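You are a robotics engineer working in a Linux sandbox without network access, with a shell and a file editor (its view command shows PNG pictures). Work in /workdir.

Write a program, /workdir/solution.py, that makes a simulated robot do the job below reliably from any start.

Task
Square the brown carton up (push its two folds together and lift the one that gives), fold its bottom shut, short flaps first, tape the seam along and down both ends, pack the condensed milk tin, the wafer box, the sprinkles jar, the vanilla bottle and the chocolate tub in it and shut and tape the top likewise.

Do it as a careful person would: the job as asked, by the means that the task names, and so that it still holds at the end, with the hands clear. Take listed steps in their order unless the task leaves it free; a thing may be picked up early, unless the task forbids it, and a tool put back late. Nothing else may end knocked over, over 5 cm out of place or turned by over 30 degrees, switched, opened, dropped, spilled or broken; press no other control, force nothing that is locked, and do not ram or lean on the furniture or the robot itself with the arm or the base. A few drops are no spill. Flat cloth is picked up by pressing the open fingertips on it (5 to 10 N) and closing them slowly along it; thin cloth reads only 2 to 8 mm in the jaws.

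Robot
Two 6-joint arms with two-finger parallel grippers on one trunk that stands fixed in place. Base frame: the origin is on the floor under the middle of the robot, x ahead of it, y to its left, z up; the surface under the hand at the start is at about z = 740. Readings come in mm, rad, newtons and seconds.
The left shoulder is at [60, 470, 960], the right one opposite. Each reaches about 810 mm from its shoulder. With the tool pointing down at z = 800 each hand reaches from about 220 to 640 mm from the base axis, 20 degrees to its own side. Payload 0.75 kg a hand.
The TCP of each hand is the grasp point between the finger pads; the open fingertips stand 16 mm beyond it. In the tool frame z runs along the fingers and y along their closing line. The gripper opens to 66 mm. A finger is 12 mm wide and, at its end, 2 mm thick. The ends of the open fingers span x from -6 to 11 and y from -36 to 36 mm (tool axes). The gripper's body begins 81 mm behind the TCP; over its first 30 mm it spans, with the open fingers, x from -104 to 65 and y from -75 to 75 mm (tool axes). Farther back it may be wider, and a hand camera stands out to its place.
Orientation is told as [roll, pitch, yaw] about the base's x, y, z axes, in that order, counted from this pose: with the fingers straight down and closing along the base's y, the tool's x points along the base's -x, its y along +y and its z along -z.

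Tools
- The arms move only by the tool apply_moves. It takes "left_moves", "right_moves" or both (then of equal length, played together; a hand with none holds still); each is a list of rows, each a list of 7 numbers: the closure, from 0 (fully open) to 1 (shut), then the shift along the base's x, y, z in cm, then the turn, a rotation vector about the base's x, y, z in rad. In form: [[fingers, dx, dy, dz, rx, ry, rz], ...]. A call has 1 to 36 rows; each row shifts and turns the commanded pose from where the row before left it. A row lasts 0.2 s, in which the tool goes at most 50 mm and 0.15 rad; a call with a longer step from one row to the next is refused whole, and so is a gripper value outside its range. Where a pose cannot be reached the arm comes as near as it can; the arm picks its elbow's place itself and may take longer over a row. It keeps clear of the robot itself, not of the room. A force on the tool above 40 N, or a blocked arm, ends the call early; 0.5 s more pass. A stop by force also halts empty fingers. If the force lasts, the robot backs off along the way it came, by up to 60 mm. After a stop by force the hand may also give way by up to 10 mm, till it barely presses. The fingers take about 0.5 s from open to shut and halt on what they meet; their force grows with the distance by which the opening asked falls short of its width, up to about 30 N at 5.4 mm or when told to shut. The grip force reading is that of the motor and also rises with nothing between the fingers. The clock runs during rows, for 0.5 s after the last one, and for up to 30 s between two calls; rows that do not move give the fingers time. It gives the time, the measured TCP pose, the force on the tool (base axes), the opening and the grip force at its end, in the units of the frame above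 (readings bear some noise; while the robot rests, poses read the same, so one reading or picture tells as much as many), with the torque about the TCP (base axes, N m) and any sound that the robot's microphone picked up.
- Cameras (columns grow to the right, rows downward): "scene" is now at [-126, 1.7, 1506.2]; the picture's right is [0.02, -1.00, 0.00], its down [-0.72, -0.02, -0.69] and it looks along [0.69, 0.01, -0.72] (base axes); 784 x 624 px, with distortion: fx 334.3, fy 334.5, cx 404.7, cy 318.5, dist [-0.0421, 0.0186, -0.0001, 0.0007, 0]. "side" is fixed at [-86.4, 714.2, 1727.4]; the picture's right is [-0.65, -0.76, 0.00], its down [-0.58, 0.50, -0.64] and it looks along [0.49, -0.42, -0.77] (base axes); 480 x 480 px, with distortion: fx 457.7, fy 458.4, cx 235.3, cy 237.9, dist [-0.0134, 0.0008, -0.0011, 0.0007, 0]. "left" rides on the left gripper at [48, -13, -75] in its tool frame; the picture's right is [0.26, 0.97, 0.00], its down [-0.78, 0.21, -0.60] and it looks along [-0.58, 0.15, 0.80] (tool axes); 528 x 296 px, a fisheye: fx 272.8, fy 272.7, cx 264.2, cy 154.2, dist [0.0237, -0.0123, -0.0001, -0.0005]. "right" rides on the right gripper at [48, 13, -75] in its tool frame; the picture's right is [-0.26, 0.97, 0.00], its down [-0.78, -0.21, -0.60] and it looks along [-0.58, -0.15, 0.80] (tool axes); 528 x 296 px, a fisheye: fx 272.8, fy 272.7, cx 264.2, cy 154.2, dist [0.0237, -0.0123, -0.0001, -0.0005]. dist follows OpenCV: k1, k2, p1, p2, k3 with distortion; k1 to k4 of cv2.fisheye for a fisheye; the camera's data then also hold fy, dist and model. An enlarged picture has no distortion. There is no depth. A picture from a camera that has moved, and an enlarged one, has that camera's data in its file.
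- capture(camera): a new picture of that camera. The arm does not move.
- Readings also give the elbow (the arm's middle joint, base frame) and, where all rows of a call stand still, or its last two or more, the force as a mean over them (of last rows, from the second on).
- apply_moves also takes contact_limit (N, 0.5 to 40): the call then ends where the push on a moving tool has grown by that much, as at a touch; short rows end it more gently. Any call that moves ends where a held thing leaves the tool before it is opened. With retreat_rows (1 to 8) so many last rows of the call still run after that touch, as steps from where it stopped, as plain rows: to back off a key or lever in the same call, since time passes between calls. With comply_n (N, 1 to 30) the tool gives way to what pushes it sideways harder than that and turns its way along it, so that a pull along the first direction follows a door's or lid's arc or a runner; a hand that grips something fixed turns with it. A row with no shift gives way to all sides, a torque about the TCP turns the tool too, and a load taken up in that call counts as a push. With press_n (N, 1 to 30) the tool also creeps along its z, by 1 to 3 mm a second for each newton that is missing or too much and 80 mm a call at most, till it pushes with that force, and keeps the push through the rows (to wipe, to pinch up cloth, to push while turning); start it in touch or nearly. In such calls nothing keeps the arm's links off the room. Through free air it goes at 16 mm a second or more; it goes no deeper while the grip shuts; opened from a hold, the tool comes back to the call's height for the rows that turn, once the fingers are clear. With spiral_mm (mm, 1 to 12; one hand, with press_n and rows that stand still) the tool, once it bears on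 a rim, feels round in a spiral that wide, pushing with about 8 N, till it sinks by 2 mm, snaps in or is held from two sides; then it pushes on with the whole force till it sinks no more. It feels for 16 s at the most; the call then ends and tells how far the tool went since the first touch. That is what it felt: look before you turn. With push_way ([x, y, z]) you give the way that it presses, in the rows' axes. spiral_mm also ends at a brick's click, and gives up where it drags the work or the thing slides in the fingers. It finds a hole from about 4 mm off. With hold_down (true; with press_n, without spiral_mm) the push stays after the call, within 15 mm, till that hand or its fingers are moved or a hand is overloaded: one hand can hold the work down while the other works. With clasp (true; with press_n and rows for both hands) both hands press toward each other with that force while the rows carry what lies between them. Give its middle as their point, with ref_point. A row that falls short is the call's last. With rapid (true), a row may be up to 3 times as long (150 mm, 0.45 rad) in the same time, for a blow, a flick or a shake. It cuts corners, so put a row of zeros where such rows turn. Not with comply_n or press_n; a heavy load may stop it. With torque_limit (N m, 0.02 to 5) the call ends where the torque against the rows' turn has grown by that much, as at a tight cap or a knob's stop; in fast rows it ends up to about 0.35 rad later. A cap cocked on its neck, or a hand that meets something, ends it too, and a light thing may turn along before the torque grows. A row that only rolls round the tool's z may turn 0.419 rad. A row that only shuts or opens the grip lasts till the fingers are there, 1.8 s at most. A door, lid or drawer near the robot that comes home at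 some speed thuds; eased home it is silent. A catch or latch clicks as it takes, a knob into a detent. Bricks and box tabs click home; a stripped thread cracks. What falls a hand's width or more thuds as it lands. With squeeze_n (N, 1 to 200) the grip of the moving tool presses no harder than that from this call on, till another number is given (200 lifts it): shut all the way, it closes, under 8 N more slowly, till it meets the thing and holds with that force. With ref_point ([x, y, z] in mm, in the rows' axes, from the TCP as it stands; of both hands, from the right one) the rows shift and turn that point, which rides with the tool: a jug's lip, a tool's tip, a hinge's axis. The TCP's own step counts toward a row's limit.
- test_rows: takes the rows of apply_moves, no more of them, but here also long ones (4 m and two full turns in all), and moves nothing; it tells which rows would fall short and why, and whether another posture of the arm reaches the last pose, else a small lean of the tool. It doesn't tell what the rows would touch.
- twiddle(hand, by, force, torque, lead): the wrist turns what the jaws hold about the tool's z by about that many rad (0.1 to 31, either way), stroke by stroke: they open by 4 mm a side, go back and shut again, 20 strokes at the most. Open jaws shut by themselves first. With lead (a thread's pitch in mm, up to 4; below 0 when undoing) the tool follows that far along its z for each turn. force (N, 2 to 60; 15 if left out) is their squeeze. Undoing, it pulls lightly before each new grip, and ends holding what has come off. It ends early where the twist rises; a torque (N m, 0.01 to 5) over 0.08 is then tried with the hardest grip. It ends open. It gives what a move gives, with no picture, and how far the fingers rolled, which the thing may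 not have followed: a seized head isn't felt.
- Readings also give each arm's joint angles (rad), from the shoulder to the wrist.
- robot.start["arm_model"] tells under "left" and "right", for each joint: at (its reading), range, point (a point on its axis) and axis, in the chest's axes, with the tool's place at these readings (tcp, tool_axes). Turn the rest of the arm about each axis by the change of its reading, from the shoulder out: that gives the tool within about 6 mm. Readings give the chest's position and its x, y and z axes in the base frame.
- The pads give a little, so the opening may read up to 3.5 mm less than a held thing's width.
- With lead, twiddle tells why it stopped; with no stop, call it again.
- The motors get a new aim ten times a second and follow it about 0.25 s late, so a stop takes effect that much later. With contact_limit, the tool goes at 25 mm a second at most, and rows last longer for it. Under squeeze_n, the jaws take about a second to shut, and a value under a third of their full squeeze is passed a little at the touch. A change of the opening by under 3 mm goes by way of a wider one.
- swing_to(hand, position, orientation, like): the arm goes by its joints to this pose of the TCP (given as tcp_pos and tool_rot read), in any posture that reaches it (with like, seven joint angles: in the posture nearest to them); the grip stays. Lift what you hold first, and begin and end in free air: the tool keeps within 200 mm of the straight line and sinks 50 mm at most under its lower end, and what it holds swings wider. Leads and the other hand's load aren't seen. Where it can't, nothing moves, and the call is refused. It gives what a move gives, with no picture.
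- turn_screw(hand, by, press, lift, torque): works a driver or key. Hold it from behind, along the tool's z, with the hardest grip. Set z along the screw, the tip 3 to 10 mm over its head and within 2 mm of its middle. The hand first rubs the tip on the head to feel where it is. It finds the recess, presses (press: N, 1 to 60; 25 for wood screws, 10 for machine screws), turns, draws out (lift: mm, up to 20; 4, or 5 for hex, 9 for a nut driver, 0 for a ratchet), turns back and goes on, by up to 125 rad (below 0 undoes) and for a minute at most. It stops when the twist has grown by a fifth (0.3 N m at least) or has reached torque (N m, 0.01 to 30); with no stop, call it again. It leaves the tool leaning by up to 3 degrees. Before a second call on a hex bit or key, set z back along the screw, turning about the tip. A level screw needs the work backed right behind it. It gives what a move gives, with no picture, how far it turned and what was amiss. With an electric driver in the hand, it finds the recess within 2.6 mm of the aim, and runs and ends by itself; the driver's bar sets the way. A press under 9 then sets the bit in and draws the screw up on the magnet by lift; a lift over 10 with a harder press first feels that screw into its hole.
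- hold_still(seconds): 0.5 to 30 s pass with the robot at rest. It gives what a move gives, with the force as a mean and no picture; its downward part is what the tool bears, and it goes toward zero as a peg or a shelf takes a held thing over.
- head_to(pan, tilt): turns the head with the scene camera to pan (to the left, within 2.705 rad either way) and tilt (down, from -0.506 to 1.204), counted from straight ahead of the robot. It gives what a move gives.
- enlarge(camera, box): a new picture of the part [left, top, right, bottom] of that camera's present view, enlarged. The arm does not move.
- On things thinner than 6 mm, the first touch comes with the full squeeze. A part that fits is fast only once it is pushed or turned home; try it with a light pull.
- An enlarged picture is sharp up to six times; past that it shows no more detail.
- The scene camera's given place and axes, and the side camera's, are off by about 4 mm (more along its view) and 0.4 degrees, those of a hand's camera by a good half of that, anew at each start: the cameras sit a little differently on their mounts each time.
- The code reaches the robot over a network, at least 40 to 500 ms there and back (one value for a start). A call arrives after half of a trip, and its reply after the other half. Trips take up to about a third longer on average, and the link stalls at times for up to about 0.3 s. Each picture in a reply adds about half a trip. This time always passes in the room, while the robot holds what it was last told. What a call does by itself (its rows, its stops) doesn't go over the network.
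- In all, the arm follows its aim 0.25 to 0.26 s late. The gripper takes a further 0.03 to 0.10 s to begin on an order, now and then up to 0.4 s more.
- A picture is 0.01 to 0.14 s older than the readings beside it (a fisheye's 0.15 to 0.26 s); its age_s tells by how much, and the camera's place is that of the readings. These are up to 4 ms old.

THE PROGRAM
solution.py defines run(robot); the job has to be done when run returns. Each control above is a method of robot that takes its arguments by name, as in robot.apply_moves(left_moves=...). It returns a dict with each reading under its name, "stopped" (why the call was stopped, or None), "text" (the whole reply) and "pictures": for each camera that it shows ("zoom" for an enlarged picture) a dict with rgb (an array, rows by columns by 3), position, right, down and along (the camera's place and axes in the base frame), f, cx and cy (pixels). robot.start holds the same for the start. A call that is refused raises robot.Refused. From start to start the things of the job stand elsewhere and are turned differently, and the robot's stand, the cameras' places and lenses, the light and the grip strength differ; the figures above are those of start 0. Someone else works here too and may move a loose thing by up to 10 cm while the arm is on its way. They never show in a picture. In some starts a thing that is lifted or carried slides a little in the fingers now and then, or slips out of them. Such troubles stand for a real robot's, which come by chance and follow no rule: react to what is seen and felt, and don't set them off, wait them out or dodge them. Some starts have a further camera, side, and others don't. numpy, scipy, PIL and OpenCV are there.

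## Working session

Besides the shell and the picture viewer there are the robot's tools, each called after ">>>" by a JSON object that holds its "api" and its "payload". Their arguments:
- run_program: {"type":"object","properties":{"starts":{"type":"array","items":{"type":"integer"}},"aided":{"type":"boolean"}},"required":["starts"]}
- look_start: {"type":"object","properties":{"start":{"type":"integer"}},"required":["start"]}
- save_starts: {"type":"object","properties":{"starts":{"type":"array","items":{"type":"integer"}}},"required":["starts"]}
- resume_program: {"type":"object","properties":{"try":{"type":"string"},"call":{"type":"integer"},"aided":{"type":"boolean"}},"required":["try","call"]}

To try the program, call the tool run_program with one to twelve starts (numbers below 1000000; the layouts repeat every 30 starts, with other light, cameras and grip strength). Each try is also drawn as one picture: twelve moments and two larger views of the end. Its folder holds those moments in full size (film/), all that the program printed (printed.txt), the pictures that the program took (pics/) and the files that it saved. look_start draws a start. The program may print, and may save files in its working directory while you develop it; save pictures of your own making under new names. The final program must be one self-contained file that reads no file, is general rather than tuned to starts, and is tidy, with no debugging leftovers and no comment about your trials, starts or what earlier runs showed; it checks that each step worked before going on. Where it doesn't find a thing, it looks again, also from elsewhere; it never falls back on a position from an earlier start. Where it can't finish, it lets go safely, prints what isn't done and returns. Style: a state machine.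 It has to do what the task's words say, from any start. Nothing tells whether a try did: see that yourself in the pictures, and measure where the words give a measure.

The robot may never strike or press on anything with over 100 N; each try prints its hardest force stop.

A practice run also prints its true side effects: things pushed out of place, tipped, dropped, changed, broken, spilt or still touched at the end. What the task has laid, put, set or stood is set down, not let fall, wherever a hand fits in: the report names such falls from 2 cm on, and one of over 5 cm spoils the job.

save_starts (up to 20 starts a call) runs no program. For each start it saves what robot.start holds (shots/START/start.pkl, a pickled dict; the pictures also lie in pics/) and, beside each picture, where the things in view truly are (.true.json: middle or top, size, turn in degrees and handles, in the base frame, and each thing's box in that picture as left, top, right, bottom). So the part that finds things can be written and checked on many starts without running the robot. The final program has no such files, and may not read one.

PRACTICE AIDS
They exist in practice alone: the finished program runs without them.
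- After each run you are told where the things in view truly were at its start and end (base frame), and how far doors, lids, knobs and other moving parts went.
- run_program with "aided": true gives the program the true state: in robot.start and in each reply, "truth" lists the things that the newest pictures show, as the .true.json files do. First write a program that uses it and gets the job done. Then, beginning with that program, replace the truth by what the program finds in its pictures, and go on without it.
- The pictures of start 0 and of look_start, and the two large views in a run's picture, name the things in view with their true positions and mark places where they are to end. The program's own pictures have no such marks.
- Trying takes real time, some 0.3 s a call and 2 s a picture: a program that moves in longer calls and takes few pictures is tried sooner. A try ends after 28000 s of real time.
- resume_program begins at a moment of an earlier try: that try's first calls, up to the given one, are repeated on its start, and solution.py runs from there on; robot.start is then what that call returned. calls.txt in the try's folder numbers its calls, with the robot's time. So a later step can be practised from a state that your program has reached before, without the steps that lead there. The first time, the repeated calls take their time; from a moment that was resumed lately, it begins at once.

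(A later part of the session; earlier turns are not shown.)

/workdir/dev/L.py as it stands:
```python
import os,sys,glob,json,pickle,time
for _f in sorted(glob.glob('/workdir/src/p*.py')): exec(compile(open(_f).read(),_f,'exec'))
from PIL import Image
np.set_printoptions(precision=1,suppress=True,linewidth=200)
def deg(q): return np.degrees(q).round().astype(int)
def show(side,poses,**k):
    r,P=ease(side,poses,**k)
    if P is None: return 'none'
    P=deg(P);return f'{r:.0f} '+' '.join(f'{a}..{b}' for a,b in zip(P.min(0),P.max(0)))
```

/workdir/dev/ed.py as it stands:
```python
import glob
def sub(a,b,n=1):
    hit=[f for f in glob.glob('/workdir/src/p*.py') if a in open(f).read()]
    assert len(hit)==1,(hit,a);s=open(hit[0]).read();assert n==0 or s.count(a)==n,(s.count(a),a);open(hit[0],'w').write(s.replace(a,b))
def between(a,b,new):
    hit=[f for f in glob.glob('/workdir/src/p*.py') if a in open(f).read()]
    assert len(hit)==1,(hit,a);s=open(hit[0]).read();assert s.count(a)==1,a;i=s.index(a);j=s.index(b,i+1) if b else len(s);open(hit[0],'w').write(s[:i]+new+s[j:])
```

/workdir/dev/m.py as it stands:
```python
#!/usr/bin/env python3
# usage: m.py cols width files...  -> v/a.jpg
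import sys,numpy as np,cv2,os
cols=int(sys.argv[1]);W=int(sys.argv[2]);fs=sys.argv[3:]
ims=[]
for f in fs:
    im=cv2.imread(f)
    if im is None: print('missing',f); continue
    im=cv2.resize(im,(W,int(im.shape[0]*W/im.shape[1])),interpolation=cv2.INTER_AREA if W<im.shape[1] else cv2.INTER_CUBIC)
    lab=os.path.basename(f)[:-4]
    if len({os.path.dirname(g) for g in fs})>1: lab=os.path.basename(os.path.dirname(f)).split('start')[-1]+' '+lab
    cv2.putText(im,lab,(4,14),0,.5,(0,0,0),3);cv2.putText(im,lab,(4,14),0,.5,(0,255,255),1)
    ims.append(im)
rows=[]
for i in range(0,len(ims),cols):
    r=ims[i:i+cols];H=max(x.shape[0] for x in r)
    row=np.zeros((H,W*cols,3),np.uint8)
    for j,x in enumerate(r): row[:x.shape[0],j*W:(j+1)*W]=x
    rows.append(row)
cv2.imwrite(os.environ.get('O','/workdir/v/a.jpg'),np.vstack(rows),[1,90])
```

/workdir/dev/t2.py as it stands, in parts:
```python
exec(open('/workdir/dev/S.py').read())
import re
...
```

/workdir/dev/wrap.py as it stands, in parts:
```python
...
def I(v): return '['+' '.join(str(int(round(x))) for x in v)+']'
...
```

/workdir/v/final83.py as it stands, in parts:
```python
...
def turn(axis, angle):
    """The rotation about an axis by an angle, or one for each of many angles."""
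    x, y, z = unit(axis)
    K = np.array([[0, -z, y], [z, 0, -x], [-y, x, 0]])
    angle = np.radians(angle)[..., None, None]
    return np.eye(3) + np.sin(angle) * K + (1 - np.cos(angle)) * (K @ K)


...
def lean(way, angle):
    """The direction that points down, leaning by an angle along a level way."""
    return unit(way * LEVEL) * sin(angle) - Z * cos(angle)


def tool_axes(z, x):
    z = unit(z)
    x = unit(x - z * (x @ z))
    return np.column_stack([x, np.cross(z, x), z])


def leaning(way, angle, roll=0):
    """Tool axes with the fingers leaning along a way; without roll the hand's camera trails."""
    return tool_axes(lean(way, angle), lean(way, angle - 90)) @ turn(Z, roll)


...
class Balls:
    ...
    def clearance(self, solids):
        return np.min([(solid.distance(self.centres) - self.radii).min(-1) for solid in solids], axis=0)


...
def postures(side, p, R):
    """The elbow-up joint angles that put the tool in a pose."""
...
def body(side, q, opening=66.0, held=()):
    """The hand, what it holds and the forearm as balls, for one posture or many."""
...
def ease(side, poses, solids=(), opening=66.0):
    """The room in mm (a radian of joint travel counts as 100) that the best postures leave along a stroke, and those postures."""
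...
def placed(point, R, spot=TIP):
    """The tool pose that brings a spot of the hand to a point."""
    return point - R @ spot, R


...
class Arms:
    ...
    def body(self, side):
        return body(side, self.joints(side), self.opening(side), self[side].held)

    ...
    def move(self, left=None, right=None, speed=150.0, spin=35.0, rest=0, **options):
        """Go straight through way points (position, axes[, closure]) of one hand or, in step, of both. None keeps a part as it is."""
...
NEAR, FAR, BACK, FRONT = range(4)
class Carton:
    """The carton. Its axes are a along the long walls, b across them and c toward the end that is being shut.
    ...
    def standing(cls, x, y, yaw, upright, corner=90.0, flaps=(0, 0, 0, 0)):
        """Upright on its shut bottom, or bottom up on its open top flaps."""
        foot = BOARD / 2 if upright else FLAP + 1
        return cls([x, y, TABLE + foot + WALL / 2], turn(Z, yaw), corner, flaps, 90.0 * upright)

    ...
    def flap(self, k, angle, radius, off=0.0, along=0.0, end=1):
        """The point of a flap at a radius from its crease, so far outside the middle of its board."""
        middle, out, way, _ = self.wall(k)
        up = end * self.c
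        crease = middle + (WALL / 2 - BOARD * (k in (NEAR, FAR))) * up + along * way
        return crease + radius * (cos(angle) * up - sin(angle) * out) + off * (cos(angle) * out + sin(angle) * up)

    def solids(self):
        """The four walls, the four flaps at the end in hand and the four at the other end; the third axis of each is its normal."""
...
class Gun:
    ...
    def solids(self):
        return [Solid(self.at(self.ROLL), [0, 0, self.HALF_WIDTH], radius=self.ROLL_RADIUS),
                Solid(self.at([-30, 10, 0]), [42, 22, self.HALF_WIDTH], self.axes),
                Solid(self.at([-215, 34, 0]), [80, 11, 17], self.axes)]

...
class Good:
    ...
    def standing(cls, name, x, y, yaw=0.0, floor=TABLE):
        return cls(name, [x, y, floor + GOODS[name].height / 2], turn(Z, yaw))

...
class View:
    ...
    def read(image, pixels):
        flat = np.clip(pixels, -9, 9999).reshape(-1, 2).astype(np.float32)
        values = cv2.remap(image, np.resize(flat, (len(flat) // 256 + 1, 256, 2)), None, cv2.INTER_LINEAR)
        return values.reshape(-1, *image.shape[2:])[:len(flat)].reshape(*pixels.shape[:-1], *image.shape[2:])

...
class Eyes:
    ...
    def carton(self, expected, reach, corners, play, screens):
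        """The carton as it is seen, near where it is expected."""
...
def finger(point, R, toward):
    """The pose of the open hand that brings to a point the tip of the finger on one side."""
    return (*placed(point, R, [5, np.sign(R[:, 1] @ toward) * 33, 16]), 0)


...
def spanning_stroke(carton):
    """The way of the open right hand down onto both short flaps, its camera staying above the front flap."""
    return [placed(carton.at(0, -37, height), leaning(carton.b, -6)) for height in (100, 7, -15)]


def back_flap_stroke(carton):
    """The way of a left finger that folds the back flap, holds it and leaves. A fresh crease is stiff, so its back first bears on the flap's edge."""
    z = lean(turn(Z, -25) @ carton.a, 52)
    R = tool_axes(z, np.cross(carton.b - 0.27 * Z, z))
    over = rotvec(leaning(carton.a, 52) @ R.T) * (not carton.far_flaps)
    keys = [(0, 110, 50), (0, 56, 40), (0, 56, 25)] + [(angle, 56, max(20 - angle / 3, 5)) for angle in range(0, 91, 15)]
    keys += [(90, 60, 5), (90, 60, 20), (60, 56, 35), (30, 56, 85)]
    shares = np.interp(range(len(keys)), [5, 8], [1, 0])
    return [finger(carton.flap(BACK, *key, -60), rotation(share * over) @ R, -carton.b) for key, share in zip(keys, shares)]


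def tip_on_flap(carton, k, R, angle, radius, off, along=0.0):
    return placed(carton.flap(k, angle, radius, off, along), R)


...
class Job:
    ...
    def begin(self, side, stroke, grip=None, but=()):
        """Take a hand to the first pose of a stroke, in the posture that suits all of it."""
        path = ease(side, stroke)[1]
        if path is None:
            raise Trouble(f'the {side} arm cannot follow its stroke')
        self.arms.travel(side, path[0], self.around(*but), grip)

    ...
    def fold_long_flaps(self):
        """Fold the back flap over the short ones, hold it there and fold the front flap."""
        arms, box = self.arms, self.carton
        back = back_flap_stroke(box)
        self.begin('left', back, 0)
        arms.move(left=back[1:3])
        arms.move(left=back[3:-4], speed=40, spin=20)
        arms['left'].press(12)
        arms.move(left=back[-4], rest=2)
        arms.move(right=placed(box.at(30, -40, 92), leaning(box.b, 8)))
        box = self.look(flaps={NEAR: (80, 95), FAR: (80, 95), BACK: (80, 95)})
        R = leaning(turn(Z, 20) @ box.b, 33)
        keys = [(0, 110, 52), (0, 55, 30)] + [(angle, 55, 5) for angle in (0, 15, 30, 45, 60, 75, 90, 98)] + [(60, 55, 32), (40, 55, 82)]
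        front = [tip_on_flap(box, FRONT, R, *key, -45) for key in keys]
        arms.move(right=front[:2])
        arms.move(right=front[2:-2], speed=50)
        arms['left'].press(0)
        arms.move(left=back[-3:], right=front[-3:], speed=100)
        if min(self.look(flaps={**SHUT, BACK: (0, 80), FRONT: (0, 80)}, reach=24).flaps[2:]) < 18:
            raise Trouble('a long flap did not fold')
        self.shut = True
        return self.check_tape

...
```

```bash
cd /workdir; sed -n 263,325p src/p3b.py; P=runs/083_start122/pics; Q=runs/083_start131/pics; python3 dev/m.py 3 440 $P/188_zoom.png $P/195_zoom.png $P/207_zoom.png $Q/133_zoom.png $Q/140_zoom.png $Q/152_zoom.png
```

```text
    logo = 85 * X
    outer = [[-102, -130, 7], [50, -130, 12], [251, -130, 12], [251, 130, 12], [50, 130, 12], [-102, 130, 7]]
    shape = lines(ring(outer - logo) + [([50, 58 * s, 12] - logo, [50, 130 * s, 12] - logo) for s in (1, -1)], 10)
    rating, pose = find_marked(sights, 'lime', 12 * Z + 13 * heading(np.arange(0, 360, 45)), shape, range(-150, -29, 2))
    return rating, rating and Carton.lying(*(pose + turn(Z, pose[2]) @ (SHORT / 2 * X - logo))[:2], pose[2])


def board_edges(carton):
    """Points along the edges of all boards of a carton, their directions, and the number of each one's board."""
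    square = np.array([[1, 1, 1], [-1, 1, 1], [-1, -1, 1], [1, -1, 1]]) * [9, 5, 1]
    local = lines(ring(square) + ring(square * [1, 1, -1]), 1) / [[9, 5, 1], [1, 1, 1]]
    boards = carton.solids()
    edges = [np.stack([board.centre + local[:, 0] * board.half @ board.axes.T, local[:, 1] @ board.axes.T], 1) for board in boards]
    return np.vstack(edges), np.repeat(range(len(boards)), len(local)), boards


def fit_carton(sights, carton, reach, corners, play):
    """The rating and the carton that suits the pictures best: within a reach, with one of some corners, each flap within its play."""
    def shapes(carton, boards):
        edges, numbers, solids = board_edges(carton)
        edges = edges[np.isin(numbers, boards)]
        local = (edges - [carton.centre * LEVEL + TABLE * Z, 0 * Z]) @ turn(Z, carton.yaw)
        return [local[sight.shows(edges[:, 0], solids)] for sight in sights]

    def rate(found, poses, reach):
        return sum((len(shape) * (sight.match(shape, poses, reach) - 0.08) for sight, shape in zip(sights, found) if len(shape)), np.zeros(len(poses)))

    def shifted(carton, boards, reach):
        found, step = shapes(carton, boards), min(reach / 2, 4) if reach < 50 else 6
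        span = np.arange(-reach, reach + 1, step)
        poses = carton.pose + grid(span, span, span[abs(span) < 8 * step] / 2)
        rating, pose = climb(lambda poses, reach: rate(found, poses, reach), poses[rate([shape[::3] for shape in found], poses, step).argmax()], step / 2, 0.5)
        return rating, carton.moved(pose)

    def bent(carton, k, angles, reach):
        choices = [carton.folded({k: angle}) for angle in angles]
        return max(choices, key=lambda one: rate(shapes(one, [4 + k]), one.pose[None], reach)[0] - 0.05 * abs(one.flaps[k] - carton.flaps[k]))

    sure = [k for k in range(12) if not 4 <= k < 8 or play[k - 4] < 12]
    carton = max((shifted(carton.sheared(corner), sure, reach) for corner in corners), key=lambda choice: choice[0])[1]
    for k in np.flatnonzero(play):
        carton = bent(carton, k, carton.flaps[k] + np.arange(-play[k], play[k] + 1, 2.5), 1.5)
    corners = [corner for corner in carton.corner + np.arange(-3, 3.1, 1.5) if min(corners) <= corner <= max(corners)]
    rating, carton = max((shifted(carton.sheared(corner), range(12), 3) for corner in corners), key=lambda choice: choice[0])
    return 0.08 + rating / max(sum(map(len, shapes(carton, range(12)))), 1), carton


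def shows_tape(sight, line, across):
    """Tells whether, all along a line, the colour is warmer than that of the bare board to its sides."""
    warmth = {b: sight.view.sample(sight.tones, line + b * across)[0][:, 1:].sum(1) for b in (-45, -8, 8, 45)}
    more = (warmth[-8] + warmth[8] - warmth[-45] - warmth[45]) / 2
    print('   tape seen', '%.2f' % more.min(), (100 * more[-5:]).astype(int), sight.shows(line).mean().round(2))  #D
    return bool((more > 0.2).all())


def large(mask, area):
    """The parts of a mask that are larger than an area."""
    labels = ndimage.label(mask, np.ones((3, 3)))[0]
    return mask & (np.bincount(labels.ravel()) > area)[labels]


class Room:
    """How high everything else on the table stands. Space is free where a camera sees the bare table through it.
```

View /workdir/v/a.jpg

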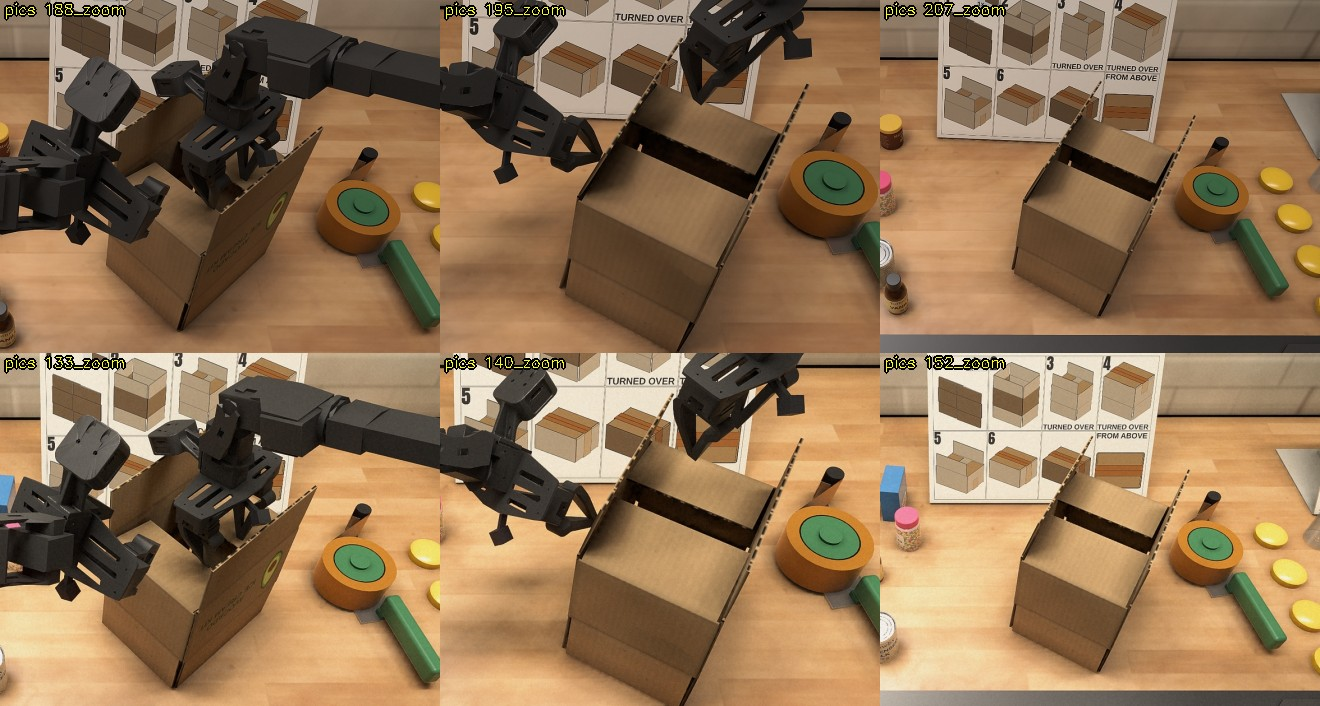

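```bash
cd /workdir; cp -r src v/src83; cat > /tmp/e.py <<'E'
exec(open('/workdir/dev/ed.py').read())
between("def back_flap_stroke(carton):","def tip_on_flap",'''def creasing_stroke(carton):
    """The way of the left hand that pinches the back flap and bends it half way, since a push on its fresh crease would shove the carton off."""
    def pinch(angle, depth, closure):
        R = turn(carton.a, angle) @ leaning(carton.a, 42)
        return (*placed(carton.flap(BACK, angle, 38, along=-66) + depth * R[:, 2], R), closure)

    rest = min(carton.flaps[BACK], 30)
    return [pinch(rest, -70, 0.3), pinch(rest, 0, 0.3), *(pinch(angle, 0, 1) for angle in np.linspace(rest, 56, 7)), pinch(42, -3, 0.4), pinch(36, -70, 0.4)]


def back_flap_stroke(carton):
    """The way of a left finger that folds the back flap, holds it and leaves."""
    z = lean(turn(Z, -25) @ carton.a, 52)
    R = tool_axes(z, np.cross(carton.b - 0.27 * Z, z))
    keys = [(0, 110, 45), (0, 56, 35), (0, 56, 15)] + [(angle, 56, 5) for angle in range(0, 91, 15)]
    return [finger(carton.flap(BACK, *key, -60), R, -carton.b) for key in keys + [(90, 60, 5), (90, 60, 20), (60, 56, 35), (30, 56, 85)]]


''')
sub("""        back = back_flap_stroke(box)
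""","""        if not self.upright:
            crease = creasing_stroke(box)
            self.begin('left', crease, 0.3)
            arms.move(left=crease[1], speed=80)
            arms.move(left=crease[2], rest=2)
            for w in crease[3:]: arms.move(left=w, speed=60, spin=25)  #D
        back = back_flap_stroke(box)
""")
sub("arms.move(left=back[3:-4], speed=40, spin=20)","for w in back[3:-4]: arms.move(left=w, speed=40)  #D")
E
python3 /tmp/e.py; cat > /tmp/t.py <<'E'
exec(open('/workdir/dev/S.py').read())
for y in (-170,-140,-110):
  o=[]
  for dx,dy,dz in [(0,0,0),(14,0,0),(-14,0,0),(0,14,0),(0,-14,0),(0,0,4),(0,0,-4),(12,-14,4),(10,10,-4),(-10,10,-4)]:
    box=Carton.standing(381-y/8+dx,y+dy,-46+dz,0,87,(100,100,0,0))
    o.append('%.0f'%(ease('left',creasing_stroke(box))[0]))
  print(y,*o)
box=Carton.standing(402,-170,-46,0,87,(100,100,0,0));rb=body('right',ease('right',spanning_stroke(box))[1][-1]);S=box.solids()
for w in creasing_stroke(box):
    q=postures('left',*w[:2])[0];b=body('left',q,66*(1-w[2])+3);print(I(np.degrees(q)),I([b.clearance([x]) for x in (rb,S[0],S[4],S[7])]))
print(I(np.degrees(ease('left',back_flap_stroke(box))[1][0])))
E
python3 /tmp/t.py 2>&1 | tail -18; dev/mk "STOP=('check_tape',)" 79_97 9
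```

```text
-170 25 21 28 36 8 9 35 -inf 38 40
-140 43 41 44 48 37 37 48 26 48 46
-110 44 45 44 42 47 47 43 43 42 41
[61 22 75 -15 43 23] [54 93 91 121]
[60 33 67 -14 40 22] [22 48 43 86]
[60 33 67 -14 40 22] [35 48 43 86]
[63 35 64 -26 45 27] [25 47 42 65]
[67 38 60 -36 50 29] [16 45 40 43]
[70 41 57 -45 56 30] [9 42 37 23]
[72 45 53 -53 61 30] [8 37 33 11]
[74 49 50 -60 66 28] [9 28 27 3]
[76 53 46 -67 71 26] [8 8 7 -1]
[74 47 52 -57 64 29] [17 21 19 6]
[77 36 61 -52 65 32] [34 62 61 44]
[43 29 67 35 41 -18]
079_start97 m09_fold_short_flaps_254.4.pkl ['116', '254.4', 's']
```

```bash
cd /workdir && wc -l src/p*.py && diff -r src v/src83 | head -150; cat dev/final; cat dev/mk
```

```text
   144 src/p0.py
   351 src/p1.py
   136 src/p2.py
   147 src/p3.py
   379 src/p3b.py
   184 src/p3z.py
   264 src/p4.py
   811 src/p5.py
  2416 total
diff -r src/p4.py v/src83/p4.py
122,131d121
< def creasing_stroke(carton):
<     """The way of the left hand that pinches the back flap and bends it half way, since a push on its fresh crease would shove the carton off."""
<     def pinch(angle, depth, closure):
<         R = turn(carton.a, angle) @ leaning(carton.a, 42)
<         return (*placed(carton.flap(BACK, angle, 38, along=-66) + depth * R[:, 2], R), closure)
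< 
<     rest = min(carton.flaps[BACK], 30)
<     return [pinch(rest, -70, 0.3), pinch(rest, 0, 0.3), *(pinch(angle, 0, 1) for angle in np.linspace(rest, 56, 7)), pinch(42, -3, 0.4), pinch(36, -70, 0.4)]
< 
< 
133c123
<     """The way of a left finger that folds the back flap, holds it and leaves."""
---
>     """The way of a left finger that folds the back flap, holds it and leaves. A fresh crease is stiff, so its back first bears on the flap's edge."""
136,137c126,130
<     keys = [(0, 110, 45), (0, 56, 35), (0, 56, 15)] + [(angle, 56, 5) for angle in range(0, 91, 15)]
<     return [finger(carton.flap(BACK, *key, -60), R, -carton.b) for key in keys + [(90, 60, 5), (90, 60, 20), (60, 56, 35), (30, 56, 85)]]
---
>     over = rotvec(leaning(carton.a, 52) @ R.T) * (not carton.far_flaps)
>     keys = [(0, 110, 50), (0, 56, 40), (0, 56, 25)] + [(angle, 56, max(20 - angle / 3, 5)) for angle in range(0, 91, 15)]
>     keys += [(90, 60, 5), (90, 60, 20), (60, 56, 35), (30, 56, 85)]
>     shares = np.interp(range(len(keys)), [5, 8], [1, 0])
>     return [finger(carton.flap(BACK, *key, -60), rotation(share * over) @ R, -carton.b) for key, share in zip(keys, shares)]
diff -r src/p5.py v/src83/p5.py
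289,294d288
<         if not self.upright:
<             crease = creasing_stroke(box)
<             self.begin('left', crease, 0.3)
<             arms.move(left=crease[1], speed=80)
<             arms.move(left=crease[2], rest=2)
<             for w in crease[3:]: arms.move(left=w, speed=60, spin=25)  #D
298c292
<         for w in back[3:-4]: arms.move(left=w, speed=40)  #D
---
>         arms.move(left=back[3:-4], speed=40, spin=20)
#!/bin/bash
cd /workdir; cat $(LC_ALL=C ls src/p*.py) | grep -v '#D$' > solution.py; python3 -c "import solution" ; rm -rf __pycache__; wc solution.py; grep -n 'print(\|open(' solution.py
#!/usr/bin/env python3
# mk "python settings" [run markindex]
import sys,glob,base64,zlib,os
s=''.join(open(f).read() for f in sorted(glob.glob('/workdir/src/p*.py')))+open('/workdir/dev/wrap.py').read()
for a in sys.argv[1].split('@'): s+='\n'+(open('/workdir/dev/'+a).read() if a.endswith('.py') else a)+'\n'
if len(sys.argv)>2:
    a=sys.argv[2].split('_');r=glob.glob(f'/workdir/runs/{int(a[0]):03d}_'+(f'start{a[1]}' if a[1:] else '*'))[0];f=glob.glob(f'{r}/m{int(sys.argv[3]):02d}_*.pkl')[0];t=float(f[:-4].split('_')[-1])
    s+=f'\nRESUME={base64.b64encode(zlib.compress(open(f,"rb").read()))!r}\n'
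    L=[l.split() for l in open(r+'/calls.txt')]
    print(os.path.basename(r),os.path.basename(f),min(L,key=lambda l:abs(float(l[1])-t))[:3])
open('/workdir/solution.py','w').write(s)
```

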